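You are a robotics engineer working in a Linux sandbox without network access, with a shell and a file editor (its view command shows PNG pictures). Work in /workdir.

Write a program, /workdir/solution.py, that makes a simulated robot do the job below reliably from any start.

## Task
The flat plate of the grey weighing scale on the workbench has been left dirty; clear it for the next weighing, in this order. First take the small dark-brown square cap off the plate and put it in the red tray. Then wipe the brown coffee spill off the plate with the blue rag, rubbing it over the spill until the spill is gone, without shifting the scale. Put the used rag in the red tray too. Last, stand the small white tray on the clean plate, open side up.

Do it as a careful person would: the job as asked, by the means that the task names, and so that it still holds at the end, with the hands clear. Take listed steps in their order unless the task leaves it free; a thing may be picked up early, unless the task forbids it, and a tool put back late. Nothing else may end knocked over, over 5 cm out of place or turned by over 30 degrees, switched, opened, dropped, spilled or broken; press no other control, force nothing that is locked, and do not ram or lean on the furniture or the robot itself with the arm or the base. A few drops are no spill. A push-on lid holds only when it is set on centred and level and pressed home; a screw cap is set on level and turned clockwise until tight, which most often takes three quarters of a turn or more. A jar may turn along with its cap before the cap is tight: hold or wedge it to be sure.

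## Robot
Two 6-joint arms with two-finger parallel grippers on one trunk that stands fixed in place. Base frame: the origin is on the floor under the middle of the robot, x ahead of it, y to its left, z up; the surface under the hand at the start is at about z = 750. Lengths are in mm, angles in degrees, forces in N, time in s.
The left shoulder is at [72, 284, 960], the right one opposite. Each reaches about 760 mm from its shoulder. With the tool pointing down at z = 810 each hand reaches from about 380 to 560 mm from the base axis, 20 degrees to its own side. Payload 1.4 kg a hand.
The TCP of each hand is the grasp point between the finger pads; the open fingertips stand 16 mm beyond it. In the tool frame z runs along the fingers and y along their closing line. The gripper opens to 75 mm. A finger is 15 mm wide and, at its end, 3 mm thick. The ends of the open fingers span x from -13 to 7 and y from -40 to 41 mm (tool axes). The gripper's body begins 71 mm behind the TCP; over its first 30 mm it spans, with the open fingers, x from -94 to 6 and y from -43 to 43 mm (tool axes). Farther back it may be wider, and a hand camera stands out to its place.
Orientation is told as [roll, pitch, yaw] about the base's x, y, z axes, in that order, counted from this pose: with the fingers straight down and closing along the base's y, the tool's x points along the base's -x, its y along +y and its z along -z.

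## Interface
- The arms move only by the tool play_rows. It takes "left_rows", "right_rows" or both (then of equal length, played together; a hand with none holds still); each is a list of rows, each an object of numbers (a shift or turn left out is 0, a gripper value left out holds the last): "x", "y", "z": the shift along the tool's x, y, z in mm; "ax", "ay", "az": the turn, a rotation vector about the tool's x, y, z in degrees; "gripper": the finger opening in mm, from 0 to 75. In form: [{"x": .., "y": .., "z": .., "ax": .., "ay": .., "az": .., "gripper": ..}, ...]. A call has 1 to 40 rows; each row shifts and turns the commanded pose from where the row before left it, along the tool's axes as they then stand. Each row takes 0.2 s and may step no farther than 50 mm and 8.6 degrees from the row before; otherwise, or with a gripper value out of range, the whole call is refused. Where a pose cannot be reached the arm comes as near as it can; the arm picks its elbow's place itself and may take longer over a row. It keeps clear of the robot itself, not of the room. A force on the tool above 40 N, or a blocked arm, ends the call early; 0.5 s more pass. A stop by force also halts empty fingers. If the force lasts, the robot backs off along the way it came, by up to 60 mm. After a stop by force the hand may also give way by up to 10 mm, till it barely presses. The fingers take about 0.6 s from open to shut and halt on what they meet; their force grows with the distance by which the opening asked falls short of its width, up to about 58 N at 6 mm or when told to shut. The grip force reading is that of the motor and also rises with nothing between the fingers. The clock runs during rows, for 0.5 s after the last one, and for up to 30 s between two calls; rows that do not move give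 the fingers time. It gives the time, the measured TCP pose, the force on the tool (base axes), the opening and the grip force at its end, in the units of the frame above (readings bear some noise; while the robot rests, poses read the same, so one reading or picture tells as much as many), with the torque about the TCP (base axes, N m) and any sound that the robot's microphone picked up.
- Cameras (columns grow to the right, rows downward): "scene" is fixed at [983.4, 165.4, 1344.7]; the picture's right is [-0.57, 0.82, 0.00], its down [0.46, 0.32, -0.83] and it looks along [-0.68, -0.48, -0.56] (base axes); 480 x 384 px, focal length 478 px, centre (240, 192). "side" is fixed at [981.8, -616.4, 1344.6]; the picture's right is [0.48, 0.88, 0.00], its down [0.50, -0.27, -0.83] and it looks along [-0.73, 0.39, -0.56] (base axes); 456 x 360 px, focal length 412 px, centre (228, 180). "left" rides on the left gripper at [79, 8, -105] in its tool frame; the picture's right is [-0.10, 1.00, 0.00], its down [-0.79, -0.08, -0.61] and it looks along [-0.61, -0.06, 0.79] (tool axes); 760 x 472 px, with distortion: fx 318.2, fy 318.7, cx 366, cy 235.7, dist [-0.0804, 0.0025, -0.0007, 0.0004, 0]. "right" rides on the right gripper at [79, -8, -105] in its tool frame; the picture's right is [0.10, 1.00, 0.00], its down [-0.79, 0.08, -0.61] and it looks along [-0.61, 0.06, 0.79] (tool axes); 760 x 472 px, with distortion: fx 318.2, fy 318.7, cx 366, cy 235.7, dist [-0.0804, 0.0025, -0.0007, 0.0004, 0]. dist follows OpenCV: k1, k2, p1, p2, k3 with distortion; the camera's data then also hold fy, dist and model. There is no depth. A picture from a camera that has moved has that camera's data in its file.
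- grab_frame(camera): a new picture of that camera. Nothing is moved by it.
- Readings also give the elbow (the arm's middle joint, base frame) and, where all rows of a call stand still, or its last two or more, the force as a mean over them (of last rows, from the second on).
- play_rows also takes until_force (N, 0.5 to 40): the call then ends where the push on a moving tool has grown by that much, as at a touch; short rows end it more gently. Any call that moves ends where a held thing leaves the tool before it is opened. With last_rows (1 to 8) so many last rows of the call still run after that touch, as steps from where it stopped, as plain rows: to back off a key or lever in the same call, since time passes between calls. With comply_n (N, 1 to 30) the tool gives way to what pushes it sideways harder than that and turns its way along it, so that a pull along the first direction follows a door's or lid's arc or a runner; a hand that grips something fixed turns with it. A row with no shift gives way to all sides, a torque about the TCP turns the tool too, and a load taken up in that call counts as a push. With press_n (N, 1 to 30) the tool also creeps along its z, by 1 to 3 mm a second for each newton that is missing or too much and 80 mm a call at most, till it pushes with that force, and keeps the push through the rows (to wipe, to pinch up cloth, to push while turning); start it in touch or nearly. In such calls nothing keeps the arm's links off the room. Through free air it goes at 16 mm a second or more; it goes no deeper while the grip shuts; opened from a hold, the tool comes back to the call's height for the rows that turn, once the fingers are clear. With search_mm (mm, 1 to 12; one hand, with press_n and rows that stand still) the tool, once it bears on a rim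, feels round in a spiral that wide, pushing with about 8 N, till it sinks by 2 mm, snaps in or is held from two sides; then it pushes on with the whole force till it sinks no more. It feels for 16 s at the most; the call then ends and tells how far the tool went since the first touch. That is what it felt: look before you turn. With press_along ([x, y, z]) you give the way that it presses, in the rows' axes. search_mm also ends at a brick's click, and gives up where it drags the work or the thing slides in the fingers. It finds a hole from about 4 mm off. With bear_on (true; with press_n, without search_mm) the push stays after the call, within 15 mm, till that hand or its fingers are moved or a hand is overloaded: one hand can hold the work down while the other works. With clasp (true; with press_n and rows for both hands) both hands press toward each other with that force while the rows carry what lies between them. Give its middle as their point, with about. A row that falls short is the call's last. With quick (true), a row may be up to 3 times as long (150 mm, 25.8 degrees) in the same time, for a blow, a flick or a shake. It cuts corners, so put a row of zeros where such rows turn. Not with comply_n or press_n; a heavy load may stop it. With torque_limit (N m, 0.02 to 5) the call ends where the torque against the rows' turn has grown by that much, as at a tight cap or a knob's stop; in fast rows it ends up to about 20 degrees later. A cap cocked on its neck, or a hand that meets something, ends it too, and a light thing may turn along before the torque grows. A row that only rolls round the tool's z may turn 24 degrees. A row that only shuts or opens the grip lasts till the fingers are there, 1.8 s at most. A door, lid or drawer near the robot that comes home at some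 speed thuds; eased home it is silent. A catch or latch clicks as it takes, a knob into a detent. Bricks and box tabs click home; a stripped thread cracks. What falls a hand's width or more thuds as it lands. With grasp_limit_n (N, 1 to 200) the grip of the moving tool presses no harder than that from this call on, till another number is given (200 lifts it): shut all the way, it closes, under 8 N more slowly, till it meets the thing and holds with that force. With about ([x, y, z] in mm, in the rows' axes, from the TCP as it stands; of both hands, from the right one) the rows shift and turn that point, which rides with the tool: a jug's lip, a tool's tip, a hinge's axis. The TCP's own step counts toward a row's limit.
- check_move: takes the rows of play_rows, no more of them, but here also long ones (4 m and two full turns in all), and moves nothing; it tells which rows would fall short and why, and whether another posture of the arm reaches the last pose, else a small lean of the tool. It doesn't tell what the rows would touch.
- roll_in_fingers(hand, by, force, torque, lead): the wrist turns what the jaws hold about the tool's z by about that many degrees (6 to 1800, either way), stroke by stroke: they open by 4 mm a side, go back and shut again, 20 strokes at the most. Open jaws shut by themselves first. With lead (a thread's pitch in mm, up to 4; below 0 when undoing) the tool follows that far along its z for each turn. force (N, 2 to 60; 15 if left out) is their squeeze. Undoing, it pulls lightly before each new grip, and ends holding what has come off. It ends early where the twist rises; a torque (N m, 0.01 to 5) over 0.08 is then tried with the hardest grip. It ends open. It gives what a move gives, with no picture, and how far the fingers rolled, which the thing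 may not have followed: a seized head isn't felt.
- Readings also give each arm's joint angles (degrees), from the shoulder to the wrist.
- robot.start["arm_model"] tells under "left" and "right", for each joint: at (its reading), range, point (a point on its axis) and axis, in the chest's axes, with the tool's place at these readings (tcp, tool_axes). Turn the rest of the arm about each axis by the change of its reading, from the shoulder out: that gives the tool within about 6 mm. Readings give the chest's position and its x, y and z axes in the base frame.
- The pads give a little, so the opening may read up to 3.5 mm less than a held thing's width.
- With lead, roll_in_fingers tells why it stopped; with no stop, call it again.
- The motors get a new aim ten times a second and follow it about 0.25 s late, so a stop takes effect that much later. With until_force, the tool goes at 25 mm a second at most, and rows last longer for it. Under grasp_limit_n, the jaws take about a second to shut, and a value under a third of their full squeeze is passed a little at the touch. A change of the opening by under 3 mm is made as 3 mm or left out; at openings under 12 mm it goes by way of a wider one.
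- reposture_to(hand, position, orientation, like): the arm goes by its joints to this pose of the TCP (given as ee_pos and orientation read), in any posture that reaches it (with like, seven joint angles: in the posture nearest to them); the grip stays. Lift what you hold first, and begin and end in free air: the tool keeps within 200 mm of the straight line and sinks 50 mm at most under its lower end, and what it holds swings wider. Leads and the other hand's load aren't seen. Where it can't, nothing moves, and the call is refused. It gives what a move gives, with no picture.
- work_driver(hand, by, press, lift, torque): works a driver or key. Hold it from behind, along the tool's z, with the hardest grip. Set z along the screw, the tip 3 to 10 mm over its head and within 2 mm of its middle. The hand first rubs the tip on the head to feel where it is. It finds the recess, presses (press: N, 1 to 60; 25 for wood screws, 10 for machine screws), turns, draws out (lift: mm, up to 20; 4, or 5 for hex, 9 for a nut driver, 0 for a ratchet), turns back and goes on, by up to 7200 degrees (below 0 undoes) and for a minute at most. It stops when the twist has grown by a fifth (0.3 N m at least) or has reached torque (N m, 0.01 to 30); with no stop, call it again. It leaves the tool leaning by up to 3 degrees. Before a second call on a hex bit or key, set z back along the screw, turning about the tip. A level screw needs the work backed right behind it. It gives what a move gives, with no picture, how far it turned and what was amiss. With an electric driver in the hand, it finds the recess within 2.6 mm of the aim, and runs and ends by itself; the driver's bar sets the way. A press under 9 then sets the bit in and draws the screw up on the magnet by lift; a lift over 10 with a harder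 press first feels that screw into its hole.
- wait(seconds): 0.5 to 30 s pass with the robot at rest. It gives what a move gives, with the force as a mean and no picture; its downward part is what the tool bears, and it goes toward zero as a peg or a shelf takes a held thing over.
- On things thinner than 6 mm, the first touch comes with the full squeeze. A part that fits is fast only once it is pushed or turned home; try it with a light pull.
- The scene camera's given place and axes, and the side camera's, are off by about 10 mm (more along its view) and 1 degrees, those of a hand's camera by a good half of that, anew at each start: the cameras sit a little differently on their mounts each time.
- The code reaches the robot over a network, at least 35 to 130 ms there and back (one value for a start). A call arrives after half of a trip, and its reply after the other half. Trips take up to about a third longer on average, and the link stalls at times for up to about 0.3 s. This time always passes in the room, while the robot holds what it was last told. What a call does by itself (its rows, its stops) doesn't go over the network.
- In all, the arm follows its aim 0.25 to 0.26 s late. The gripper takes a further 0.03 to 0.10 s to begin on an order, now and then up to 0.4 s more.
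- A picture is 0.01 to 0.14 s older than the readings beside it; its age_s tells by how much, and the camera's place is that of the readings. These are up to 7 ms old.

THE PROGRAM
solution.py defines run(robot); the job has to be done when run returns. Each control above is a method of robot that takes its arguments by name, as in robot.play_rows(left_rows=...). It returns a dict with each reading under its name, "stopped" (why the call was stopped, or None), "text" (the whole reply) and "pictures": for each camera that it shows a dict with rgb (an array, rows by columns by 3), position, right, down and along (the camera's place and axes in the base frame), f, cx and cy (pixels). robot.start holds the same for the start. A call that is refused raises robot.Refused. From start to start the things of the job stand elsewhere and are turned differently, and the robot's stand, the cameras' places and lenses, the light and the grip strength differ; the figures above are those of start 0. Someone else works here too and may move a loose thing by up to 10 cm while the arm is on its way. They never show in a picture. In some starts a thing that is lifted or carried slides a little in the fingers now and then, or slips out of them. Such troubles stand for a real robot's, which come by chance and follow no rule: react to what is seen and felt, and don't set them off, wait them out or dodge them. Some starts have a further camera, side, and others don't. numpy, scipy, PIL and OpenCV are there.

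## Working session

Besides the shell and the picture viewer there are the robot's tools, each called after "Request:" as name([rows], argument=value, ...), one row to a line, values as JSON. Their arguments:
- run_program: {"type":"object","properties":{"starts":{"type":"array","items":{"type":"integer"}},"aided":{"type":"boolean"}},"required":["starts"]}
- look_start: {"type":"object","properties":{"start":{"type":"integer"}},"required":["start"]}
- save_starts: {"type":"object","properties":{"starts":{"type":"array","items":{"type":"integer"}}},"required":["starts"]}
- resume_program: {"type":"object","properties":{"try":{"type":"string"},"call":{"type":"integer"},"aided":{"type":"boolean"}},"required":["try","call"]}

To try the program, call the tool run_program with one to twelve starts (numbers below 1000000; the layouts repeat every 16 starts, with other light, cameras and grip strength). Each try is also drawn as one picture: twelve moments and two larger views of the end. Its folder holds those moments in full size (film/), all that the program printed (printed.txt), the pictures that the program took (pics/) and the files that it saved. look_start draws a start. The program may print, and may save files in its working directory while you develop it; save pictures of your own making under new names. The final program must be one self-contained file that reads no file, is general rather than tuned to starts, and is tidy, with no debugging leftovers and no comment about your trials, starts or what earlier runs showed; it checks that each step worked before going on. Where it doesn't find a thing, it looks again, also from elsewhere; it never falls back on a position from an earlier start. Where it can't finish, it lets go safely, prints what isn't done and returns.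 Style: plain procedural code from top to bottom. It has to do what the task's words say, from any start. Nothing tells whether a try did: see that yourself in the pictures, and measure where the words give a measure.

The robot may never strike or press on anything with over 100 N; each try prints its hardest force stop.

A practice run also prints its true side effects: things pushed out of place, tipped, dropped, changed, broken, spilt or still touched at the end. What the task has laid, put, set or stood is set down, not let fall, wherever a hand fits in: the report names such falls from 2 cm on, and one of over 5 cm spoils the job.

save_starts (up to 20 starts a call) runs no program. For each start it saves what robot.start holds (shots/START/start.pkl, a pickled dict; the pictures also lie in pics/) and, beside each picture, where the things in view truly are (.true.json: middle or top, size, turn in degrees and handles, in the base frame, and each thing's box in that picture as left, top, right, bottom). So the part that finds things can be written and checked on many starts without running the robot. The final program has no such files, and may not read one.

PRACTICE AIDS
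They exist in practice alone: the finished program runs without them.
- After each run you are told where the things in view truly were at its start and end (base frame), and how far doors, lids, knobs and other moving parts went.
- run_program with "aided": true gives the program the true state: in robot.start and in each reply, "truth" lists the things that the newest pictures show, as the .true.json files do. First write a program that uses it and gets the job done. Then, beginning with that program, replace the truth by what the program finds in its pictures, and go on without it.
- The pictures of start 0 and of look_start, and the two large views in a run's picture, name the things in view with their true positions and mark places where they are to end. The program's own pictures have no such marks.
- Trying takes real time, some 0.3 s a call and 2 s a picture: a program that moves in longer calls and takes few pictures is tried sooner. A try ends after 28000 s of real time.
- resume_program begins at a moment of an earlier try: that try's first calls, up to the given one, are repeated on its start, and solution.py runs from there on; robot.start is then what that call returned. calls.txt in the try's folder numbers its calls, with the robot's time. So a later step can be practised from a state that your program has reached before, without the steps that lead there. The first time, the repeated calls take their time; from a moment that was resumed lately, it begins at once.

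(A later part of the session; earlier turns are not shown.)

View /workdir/dev/t.png

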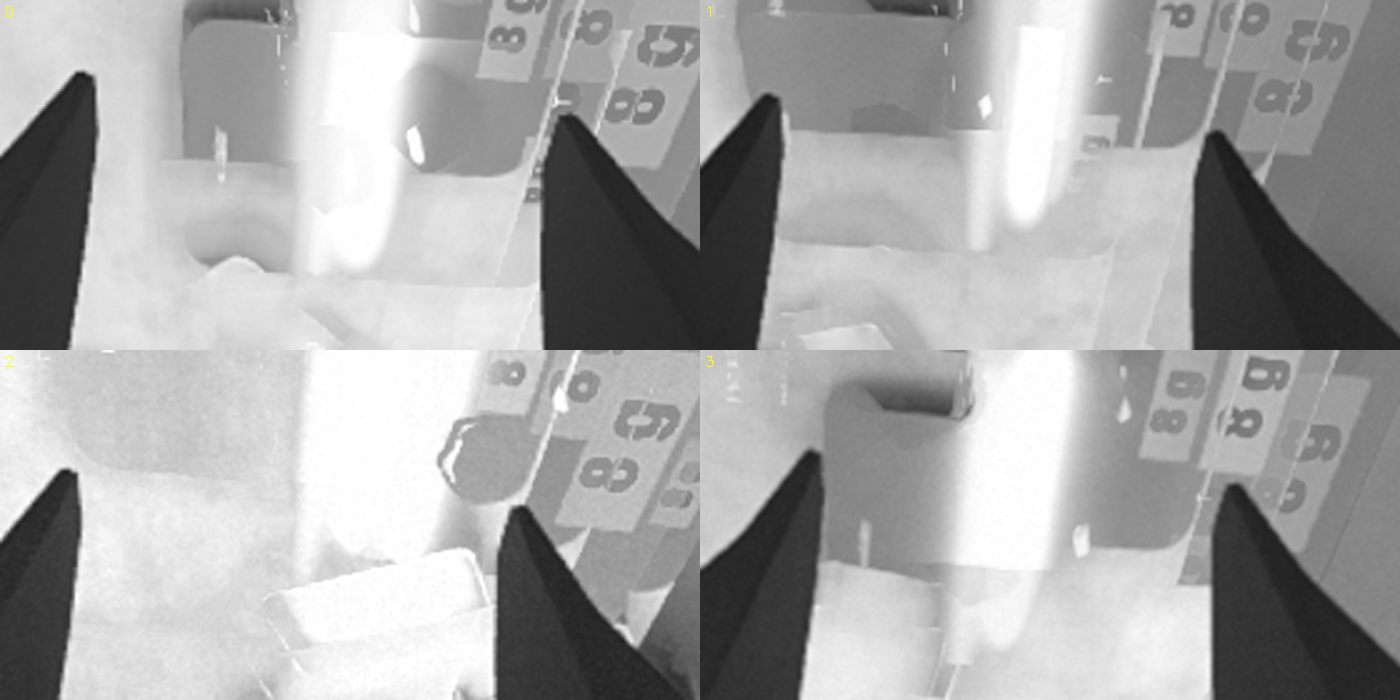

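```bash
cd /workdir && ls -la . dev runs shots | head -150
```

```text
.:
total 40
drwxr-xr-x  7 agent agent 4096 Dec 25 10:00 .
drwxr-xr-x 22 root  root  4096 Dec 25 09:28 ..
drwxr-xr-x  2 agent agent 4096 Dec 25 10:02 dev
drwxr-xr-x  2 agent agent 4096 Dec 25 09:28 pics
drwxr-xr-x 10 agent agent 4096 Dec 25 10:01 runs
drwxr-xr-x 38 agent agent 4096 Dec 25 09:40 shots
-rw-r--r--  1 agent agent 4121 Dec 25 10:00 solution.py
drwxr-xr-x  3 agent agent 4096 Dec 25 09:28 start0

dev:
total 102960
drwxr-xr-x 2 agent agent     4096 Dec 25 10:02 .
drwxr-xr-x 7 agent agent     4096 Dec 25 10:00 ..
-rw-r--r-- 1 agent agent      845 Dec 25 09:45 base.py
-rw-r--r-- 1 agent agent     1361 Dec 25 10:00 exp.py
-rw-r--r-- 1 agent agent     5181 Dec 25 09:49 fit0.py
-rw-r--r-- 1 agent agent     1087 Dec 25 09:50 fit1.py
-rw-r--r-- 1 agent agent     1569 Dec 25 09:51 fit2.py
-rw-r--r-- 1 agent agent      377 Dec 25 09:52 fit3.py
-rw-r--r-- 1 agent agent 86597143 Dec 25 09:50 fits.pkl
-rw-r--r-- 1 agent agent      730 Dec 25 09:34 lay.py
-rw-r--r-- 1 agent agent  2955777 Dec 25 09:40 m_left.png
-rw-r--r-- 1 agent agent  4411050 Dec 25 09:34 m_right.png
-rw-r--r-- 1 agent agent  4716775 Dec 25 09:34 m_scene.png
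-rw-r--r-- 1 agent agent  1754170 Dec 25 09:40 m_scene2.png
-rw-r--r-- 1 agent agent  4126727 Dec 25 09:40 m_side.png
-rw-r--r-- 1 agent agent      581 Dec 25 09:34 mont.py
-rw-r--r-- 1 agent agent     1915 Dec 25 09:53 mot.py
-rw-r--r-- 1 agent agent      769 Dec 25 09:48 sheet.py
-rw-r--r-- 1 agent agent   795233 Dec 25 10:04 t.png
-rw-r--r-- 1 agent agent      901 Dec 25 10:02 tri.py
-rw-r--r-- 1 agent agent     1942 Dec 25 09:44 truecam.py

runs:
total 40
drwxr-xr-x 10 agent agent 4096 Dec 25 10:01 .
drwxr-xr-x  7 agent agent 4096 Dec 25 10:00 ..
drwxr-xr-x  3 agent agent 4096 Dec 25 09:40 003_start1
drwxr-xr-x  4 agent agent 4096 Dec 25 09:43 004_start0
drwxr-xr-x  4 agent agent 4096 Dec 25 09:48 005_start0
drwxr-xr-x  4 agent agent 4096 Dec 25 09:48 005_start11
drwxr-xr-x  4 agent agent 4096 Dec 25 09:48 005_start22
drwxr-xr-x  4 agent agent 4096 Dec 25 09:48 005_start7
drwxr-xr-x  4 agent agent 4096 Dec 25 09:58 006_start22
drwxr-xr-x  4 agent agent 4096 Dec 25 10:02 007_start22

shots:
total 152
drwxr-xr-x 38 agent agent 4096 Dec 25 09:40 .
drwxr-xr-x  7 agent agent 4096 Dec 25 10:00 ..
drwxr-xr-x  3 agent agent 4096 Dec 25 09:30 0
drwxr-xr-x  3 agent agent 4096 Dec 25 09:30 1
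drwxr-xr-x  3 agent agent 4096 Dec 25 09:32 10
drwxr-xr-x  3 agent agent 4096 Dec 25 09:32 11
drwxr-xr-x  3 agent agent 4096 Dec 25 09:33 12
drwxr-xr-x  3 agent agent 4096 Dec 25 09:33 13
drwxr-xr-x  3 agent agent 4096 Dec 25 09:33 14
drwxr-xr-x  3 agent agent 4096 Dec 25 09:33 15
drwxr-xr-x  3 agent agent 4096 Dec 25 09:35 16
drwxr-xr-x  3 agent agent 4096 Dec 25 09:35 17
drwxr-xr-x  3 agent agent 4096 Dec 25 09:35 18
drwxr-xr-x  3 agent agent 4096 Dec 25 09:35 19
drwxr-xr-x  3 agent agent 4096 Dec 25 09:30 2
drwxr-xr-x  3 agent agent 4096 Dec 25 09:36 20
drwxr-xr-x  3 agent agent 4096 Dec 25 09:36 21
drwxr-xr-x  3 agent agent 4096 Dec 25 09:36 22
drwxr-xr-x  3 agent agent 4096 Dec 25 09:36 23
drwxr-xr-x  3 agent agent 4096 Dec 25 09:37 24
drwxr-xr-x  3 agent agent 4096 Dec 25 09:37 25
drwxr-xr-x  3 agent agent 4096 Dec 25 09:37 26
drwxr-xr-x  3 agent agent 4096 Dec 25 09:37 27
drwxr-xr-x  3 agent agent 4096 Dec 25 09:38 28
drwxr-xr-x  3 agent agent 4096 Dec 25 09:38 29
drwxr-xr-x  3 agent agent 4096 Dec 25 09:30 3
drwxr-xr-x  3 agent agent 4096 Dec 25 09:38 30
drwxr-xr-x  3 agent agent 4096 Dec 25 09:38 31
drwxr-xr-x  3 agent agent 4096 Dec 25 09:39 33
drwxr-xr-x  3 agent agent 4096 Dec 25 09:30 4
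drwxr-xr-x  3 agent agent 4096 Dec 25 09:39 49
drwxr-xr-x  3 agent agent 4096 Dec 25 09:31 5
drwxr-xr-x  3 agent agent 4096 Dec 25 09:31 6
drwxr-xr-x  3 agent agent 4096 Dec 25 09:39 65
drwxr-xr-x  3 agent agent 4096 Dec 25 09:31 7
drwxr-xr-x  3 agent agent 4096 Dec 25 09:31 8
drwxr-xr-x  3 agent agent 4096 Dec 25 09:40 81
drwxr-xr-x  3 agent agent 4096 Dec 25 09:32 9
```

```bash
cd /workdir && cat dev/base.py dev/mot.py dev/exp.py dev/lay.py dev/sheet.py dev/truecam.py dev/fit0.py
```

```text
import numpy as np, cv2, pickle, time
from scipy.spatial.transform import Rotation as Ro
from scipy.optimize import least_squares
DOWN = np.diag([-1.0, 1.0, -1.0])
def rpy_to_R(o): return Ro.from_euler('xyz', o, degrees=True).as_matrix() @ DOWN
def R_to_rpy(R): return Ro.from_matrix(R @ DOWN).as_euler('xyz', degrees=True)
def rv(v): return Ro.from_rotvec(v, degrees=True).as_matrix()
def vr(R): return Ro.from_matrix(R).as_rotvec(degrees=True)
def rotz(a): return rv([0, 0, a])
def fk(m, q, chest):
    R = np.eye(3); t = np.zeros(3)
    for a, p, q0, qq in zip(m['axis'], m['point'], m['at'], q):
        a = np.array(a); p = np.array(p)
        if not a.any(): continue
        r = rv(a / np.linalg.norm(a) * (qq - q0))
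        t = t + R @ (p - r @ p); R = R @ r
    return R @ np.array(m['tcp']) + t + chest, R @ np.array(m['tool_axes']).T
LOG = open('log.txt', 'w')
S = {}
def say(*a): print(*a, file=LOG, flush=True)
def pose(h):
    r = S['r']; return np.array(r[h + '_ee_pos']), rpy_to_R(r[h + '_orientation'])
def play(robot, h, rows, tag='', **kw):
    for i in range(0, len(rows), 40):
        r = robot.play_rows(**{h + '_rows': rows[i:i + 40]}, **kw); S['r'] = r
        say(f"{r['time_s']:6.1f}", tag, r[h + '_ee_pos'], r[h + '_orientation'], 'F', r[h + '_contact_force'], 'gap', r[h + '_finger_gap'], r[h + '_grip_force'], r['stopped'] or '', {k: v for k, v in r.items() if not k.startswith(('left_', 'right_', 'chest', 'right j', 'left j')) and k not in ('text', 'pictures', 'truth', 'stopped', 'time_s')} or '')
        if r['stopped']: break
    return r
def rows_for(h, pts, step=30, turn=8, grip=None):
    p, R = pose(h); rows = []
    for p1, R1 in pts:
        p1 = np.array(p1, float); R1 = R if R1 is None else R1
        w = vr(R.T @ R1); n = int(max(1, np.ceil(np.linalg.norm(p1 - p) / step), np.ceil(np.linalg.norm(w) / turn)))
        d = (p1 - p) / n
        for k in range(n):
            s = R.T @ d
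            rows.append(dict(zip(('x', 'y', 'z', 'ax', 'ay', 'az'), map(float, np.r_[s, w / n]))))
            R = R @ rv(w / n)
        p = p1
    if grip is not None: rows[0]['gripper'] = grip
    return rows
def go(robot, h, p, R=None, step=30, grip=None, fix=0, tag='go', **kw):
    r = play(robot, h, rows_for(h, [(p, R)], step, grip=grip), tag, **kw)
    for k in range(fix):
        if np.linalg.norm(pose(h)[0] - p) < 1.5: break
        r = play(robot, h, rows_for(h, [(p, R)], step), 'fix')
    return r
def pics(robot, *cams):
    for c in cams:
        g = robot.grab_frame(camera=c)
    for t in g.get('truth', []):
        if t['name'] in ('cleaning rag', 'square bottle cap', 'kitchen scale', 'reject tray') or 'spill' in t['name']: say('      ', {k: v for k, v in t.items() if k not in ('own_corners', 'size')})
def run(robot):
    S['r'] = robot.start; h = 'right'
    m = robot.start['arm_model'][h]
    def check(pts):
        p, R = pose(h); rows = []
        for p1, R1 in pts:
            s = R.T @ (np.array(p1) - p); w = vr(R.T @ R1)
            rows.append(dict(zip(('x', 'y', 'z', 'ax', 'ay', 'az'), map(float, np.r_[s, w])))); p, R = np.array(p1), R1
        return robot.check_move(right_rows=rows)['text']
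    for y, yaw, pitch in ((-300, 0, 0), (-300, 45, 0), (-300, 90, 0), (-300, -90, 0), (-300, 0, 25), (-300, 0, -25)):
        for z in (770, 790, 820, 860, 900, 950):
            R = rpy_to_R([0, pitch, yaw]); lo, hi = 100, 330; why = ''
            for k in range(7):
                x = (lo + hi) / 2; t = check([([330, y, z], R), ([x, y, z], R)])
                if 'every row' in t: hi = x
                else: lo = x; why = t
            say(y, yaw, pitch, z, 'xmin', round(hi), why[28:140])
    for yaw in (-90, 0):
        for z in (770, 820, 860):
            R = rpy_to_R([0, 0, yaw]); lo, hi = -330, -600; why = ''
            for k in range(7):
                y = (lo + hi) / 2; t = check([([330, -450, 900], rpy_to_R([0, 0, yaw / 2])), ([200, -600, z], R), ([60, -600, z], R), ([60, y, z], R)])
                if 'every row' in t: hi = y
                else: lo = y; why = t
            say('end', yaw, z, 'ymax', round(hi), why[28:140])
import pickle,json,glob,numpy as np,cv2,sys
def truth(s):
    T={}
    for f in glob.glob(f'shots/{s}/pics/*.true.json'):
        for t in json.load(open(f))['things']: T[t['name']]=t
    return T
if __name__=='__main__':
  for s in map(int,sys.argv[1:]):
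    d=pickle.load(open(f'shots/{s}/start.pkl','rb'));T=truth(s)
    print('==',s,list(d['pictures']),'L',d['left_ee_pos'],'R',d['right_ee_pos'],d['right_orientation'],'scene',d['pictures']['scene']['position'],d['pictures']['scene']['f'],'side',d['pictures']['side']['position'] if 'side' in d['pictures'] else None)
    for n,t in T.items():
        print('    ',n,t.get('centre',t.get('top')),t.get('size',t.get('corners')),t.get('yaw'),t.get('tilt'),t.get('foot_top_z'))
import cv2,numpy as np,sys,glob
def sheet(ims,cols,out,scale=1.0,labels=None):
    ims=[cv2.resize(i,None,fx=scale,fy=scale,interpolation=cv2.INTER_AREA if scale<1 else cv2.INTER_CUBIC) for i in ims]
    h=max(i.shape[0] for i in ims);w=max(i.shape[1] for i in ims)
    rows=(len(ims)+cols-1)//cols
    M=np.zeros((rows*h,cols*w,3),np.uint8)
    for k,i in enumerate(ims):
        i=np.ascontiguousarray(i)
        cv2.putText(i,str(labels[k] if labels else k),(4,16),0,0.5,(0,255,255),1)
        M[k//cols*h:k//cols*h+i.shape[0],k%cols*w:k%cols*w+i.shape[1]]=i
    cv2.imwrite(out,M)
if __name__=='__main__':
    cols=int(sys.argv[1]);sc=float(sys.argv[2]);fs=sys.argv[3:]
    sheet([cv2.imread(f) for f in fs],cols,'dev/t.png',sc,[f.split('/')[-1][:-4] for f in fs])
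import pickle,json,numpy as np,sys
from scipy.spatial.transform import Rotation as Ro
from scipy.optimize import least_squares
def proj(p,P,R=None,c=None):
    R=np.array([p['right'],p['down'],p['along']]).T if R is None else R
    c=np.array(p['position']) if c is None else c
    q=(P-c)@R; x=q[:,0]/q[:,2];y=q[:,1]/q[:,2]
    if 'dist' in p:
        k1,k2,p1,p2,k3=p['dist'];r2=x*x+y*y;f=1+k1*r2+k2*r2*r2+k3*r2**3
        x,y=x*f+2*p1*x*y+p2*(r2+2*x*x),y*f+p1*(r2+2*y*y)+2*p2*x*y
    return np.c_[p['f']*x+p['cx'],p.get('fy',p['f'])*y+p['cy']]
def corners(t):
    a=np.radians(t['yaw']);Rz=Ro.from_euler('z',a).as_matrix()
    s=np.array(t['size'])/2
    return np.array([[i,j,k] for i in(-1,1) for j in(-1,1) for k in(-1,1)])*s@Rz.T+t['centre']
def fit(p,things):
    T=[t for t in things if 'box' in t and t['name'] in('square bottle cap','reject tray','weighing tray','kitchen scale','parts tray','tip tray')]
    R0=np.array([p['right'],p['down'],p['along']]).T;c0=np.array(p['position'])
    def res(v):
        R=Ro.from_rotvec(v[:3],degrees=True).as_matrix()@R0;c=c0+v[3:]
        o=[]
        for t in T:
            u=proj(p,corners(t),R,c);b=np.r_[u.min(0),u.max(0)]
            ok=(np.array(t['box'])>-30)&(np.array(t['box'])<[790,500,790,500])
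            o+=list((b-t['box'])*ok)
        return np.r_[o,v[:3]*.02,v[3:]*.005]
    r=least_squares(res,np.zeros(6),loss='soft_l1')
    return r.x,np.sqrt(np.mean(r.fun[:-6]**2)),len(T)
if __name__=='__main__':
  np.set_printoptions(precision=1,suppress=True,linewidth=200)
  for s in map(int,sys.argv[1:]):
    d=pickle.load(open(f'shots/{s}/start.pkl','rb'));o=f'{s:3d}'
    for c in('left' if s%16==1 else 'right','scene'):
        v,e,n=fit(d['pictures'][c],json.load(open(f'shots/{s}/pics/000_{c}.true.json'))['things'])
        o+=f'  {c} rot {v[:3]} pos {v[3:]} rms {e:.1f} n{n}'
    p=d['pictures']['right']
    print(o, p['f'],p['cx'],p['cy'],p['dist'][0],p['rgb'].shape)
import sys; sys.path.insert(0,'/workdir/dev')
from base import *
from truecam import proj
from sheet import sheet
def rrect(a,b,r,step=5.):
    P=[];N=[]
    for k,(sx,sy) in enumerate([(1,1),(-1,1),(-1,-1),(1,-1)]):
        n=np.array([np.cos(k*np.pi/2),np.sin(k*np.pi/2)]);t=np.array([-n[1],n[0]])
        h,l=((a/2,b/2-r) if k%2==0 else (b/2,a/2-r))
        m=int(round(2*l/step))
        for s in (np.arange(m)+.5)/max(m,1)*2*l-l: P.append(n*h+t*s);N.append(n)
        m=int(round(r*np.pi/2/step))
        for s in (np.arange(m)+.5)/max(m,1)*np.pi/2+k*np.pi/2:
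            u=np.array([np.cos(s),np.sin(s)]);P.append(np.array([sx*(a/2-r),sy*(b/2-r)])+r*u);N.append(u)
    return np.array(P),np.array(N)
def feats(rgb):
    x=cv2.GaussianBlur(rgb.astype(np.float32),(0,0),0.8)+12
    l=np.log(x);return dict(L=l.mean(2),red=l[...,0]-(l[...,1]+l[...,2])/2,g=l[...,1]-(l[...,0]+l[...,2])/2)
def place(P,N,pose,z):
    R=rotz(pose[2]);P=np.c_[P,np.zeros(len(P))]@R.T+[pose[0],pose[1],0];P[:,2]=z
    return P,np.c_[N,np.zeros(len(N))]@R.T
PAR=dict(sr=18,rr=14,wr=10,dx=0,dy=-86,da=60,db=22,tr=9)
def contours(T,c,par=PAR):
    out=[]
    g=lambda n:(*T[n]['centre'][:2],T[n]['yaw'])
    if 'kitchen scale' in T:
        s=g('kitchen scale')
        out.append(('any',*place(*rrect(170,220,par['sr']),s,768)))
        P,N=rrect(par['da'],par['db'],0,4);out.append(('bright',*place(P+[par['dx'],par['dy']],N,s,768)))
        P,N=rrect(2*par['tr'],2*par['tr'],par['tr'],4);out.append(('dark',*place(P+[55,-86],N,s,770)))
    if 'reject tray' in T:
        P,N=place(*rrect(150,110,par['rr']),g('reject tray'),785);P[((c-P)*N).sum(1)>0,2]=750
        out.append(('red',P,N))
    if 'weighing tray' in T:
        out.append(('ridge',*place(*rrect(122.5,77.5,par['wr']),g('weighing tray'),770)))
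    return out
FM=np.zeros((472,760),np.uint8)
def fingermask(rgb):
    d=(cv2.GaussianBlur(rgb,(0,0),1.5).max(2)<95).astype(np.uint8)
    d[:170]=0
    n,l=cv2.connectedComponents(d);m=(l==l[450,370])|(l==l[330,230])|(l==l[330,510])
    return cv2.dilate((m&(d>0)).astype(np.uint8),np.ones((11,11)))
def search(F,mask,pic,R,c,cont,w):
    out=[]
    for kind,P,N in cont:
        q=(P-c)@R;ok=(q[:,2]>20)&(np.hypot(q[:,0],q[:,1])<1.8*q[:,2]);P=P[ok];N=N[ok]
        if not len(P):continue
        u=proj(pic,P,R,c);t=proj(pic,P+np.cross([0,0,1],N),R,c)-u;n=np.c_[t[:,1],-t[:,0]];n/=np.linalg.norm(n,axis=1)[:,None]
        n*=np.sign(((proj(pic,P+N,R,c)-u)*n).sum(1))[:,None]
        s=np.arange(-w-3,w+3.1,.5);X=(u[:,None]+s[None,:,None]*n[:,None]).astype(np.float32)
        sm=lambda I:cv2.remap(I,X[...,0],X[...,1],cv2.INTER_LINEAR,borderMode=cv2.BORDER_CONSTANT,borderValue=np.nan)
        d=lambda A:A[:,8:-4]-A[:,4:-8]
        L=sm(F['L'])
        if kind=='red':r=-d(sm(F['red']))/.15
        elif kind=='any':r=np.hypot(d(L)/.05,d(sm(F['g']))/.02)
        elif kind=='bright':r=-d(L)/.06
        elif kind=='dark':r=d(L)/.1
        else:r=(2*L[:,6:-6]-L[:,:-12]-L[:,12:])/.08
        r=np.nan_to_num(r);r[sm(mask.astype(np.float32))[:,6:-6]>0]=0;s=s[6:-6]
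        k=np.argmax(r*np.exp(-.5*(s/w)**2),1);rr=r[np.arange(len(k)),k];ok=(rr>.7)&(k>0)&(k<len(s)-1)
        out.append((P[ok],(u+s[k][:,None]*n)[ok],n[ok],np.minimum(rr[ok],2)/2))
    return [np.concatenate(a) for a in zip(*out)]
def fitcam(pic,T,v0,ws=(25,15,8,5,3,3),par=PAR):
    F=feats(pic['rgb']);mask=fingermask(pic['rgb']) if 'dist' in pic else np.zeros(pic['rgb'].shape[:2],np.uint8)
    R0=np.array([pic['right'],pic['down'],pic['along']]).T;c0=np.array(pic['position']);v=np.array(v0,float)
    pose=lambda v:(R0@rv(v[:3]),c0+R0@v[3:])
    for w in ws:
        R,c=pose(v);P,u,n,wt=search(F,mask,pic,R,c,contours(T,c,par),w)
        f=lambda v:np.r_[((proj(pic,P,*pose(v))-u)*n).sum(1)*wt/(w/5),v[:3]/4,v[3:]/12]
        r=least_squares(f,v,loss='cauchy',max_nfev=15);v=r.x
    e=((proj(pic,P,*pose(v))-u)*n).sum(1)
    J=r.jac;sd=np.sqrt(np.diag(np.linalg.inv(J.T@J)))
    return v,pose(v),(np.abs(e)<1).sum(),sd
def draw(pic,T,R,c,par=PAR):
    im=pic['rgb'][...,::-1].copy()
    for k,P,N in contours(T,c,par):
        q=(P-c)@R;ok=(q[:,2]>20)&(np.hypot(q[:,0],q[:,1])<1.8*q[:,2])
        for u in proj(pic,P[ok],R,c):cv2.circle(im,(int(round(u[0])),int(round(u[1]))),1,(0,255,0),-1)
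    return im
def ortho(pic,R,c,pose,z,size,res):
    a=(np.arange(size)-size/2+.5)*res;X,Y=np.meshgrid(a,-a)
    P,_=place(np.c_[X.ravel(),Y.ravel()],np.zeros((1,2)),pose,z)
    u=proj(pic,P,R,c).astype(np.float32).reshape(size,size,2)
    return cv2.remap(pic['rgb'][...,::-1],u[...,0],u[...,1],cv2.INTER_CUBIC)
if __name__=='__main__':
    np.set_printoptions(precision=1,suppress=True,linewidth=200)
    d=pickle.load(open('runs/005_start22/log.pkl','rb'));T={t['name']:t for t in d['truth']}
    rng=np.random.default_rng(0);e=d['log'][0]
    best=max((fitcam(e['pic'],T,np.r_[rng.normal(0,3,3),0,0,0]) for k in range(15)),key=lambda r:r[2]);print(best[0],best[2:])
    ims=[]
    for i in (2,3,17):
        e=d['log'][i];v,(R,c),n,sd=fitcam(e['pic'],T,best[0]);print(v,n,sd)
        ims.append(ortho(e['pic'],R,c,(450,-320,180),768,600,.4))
        if i==2: ims.append(draw(e['pic'],T,R,c))
    sheet(ims,2,'dev/t.png')
```

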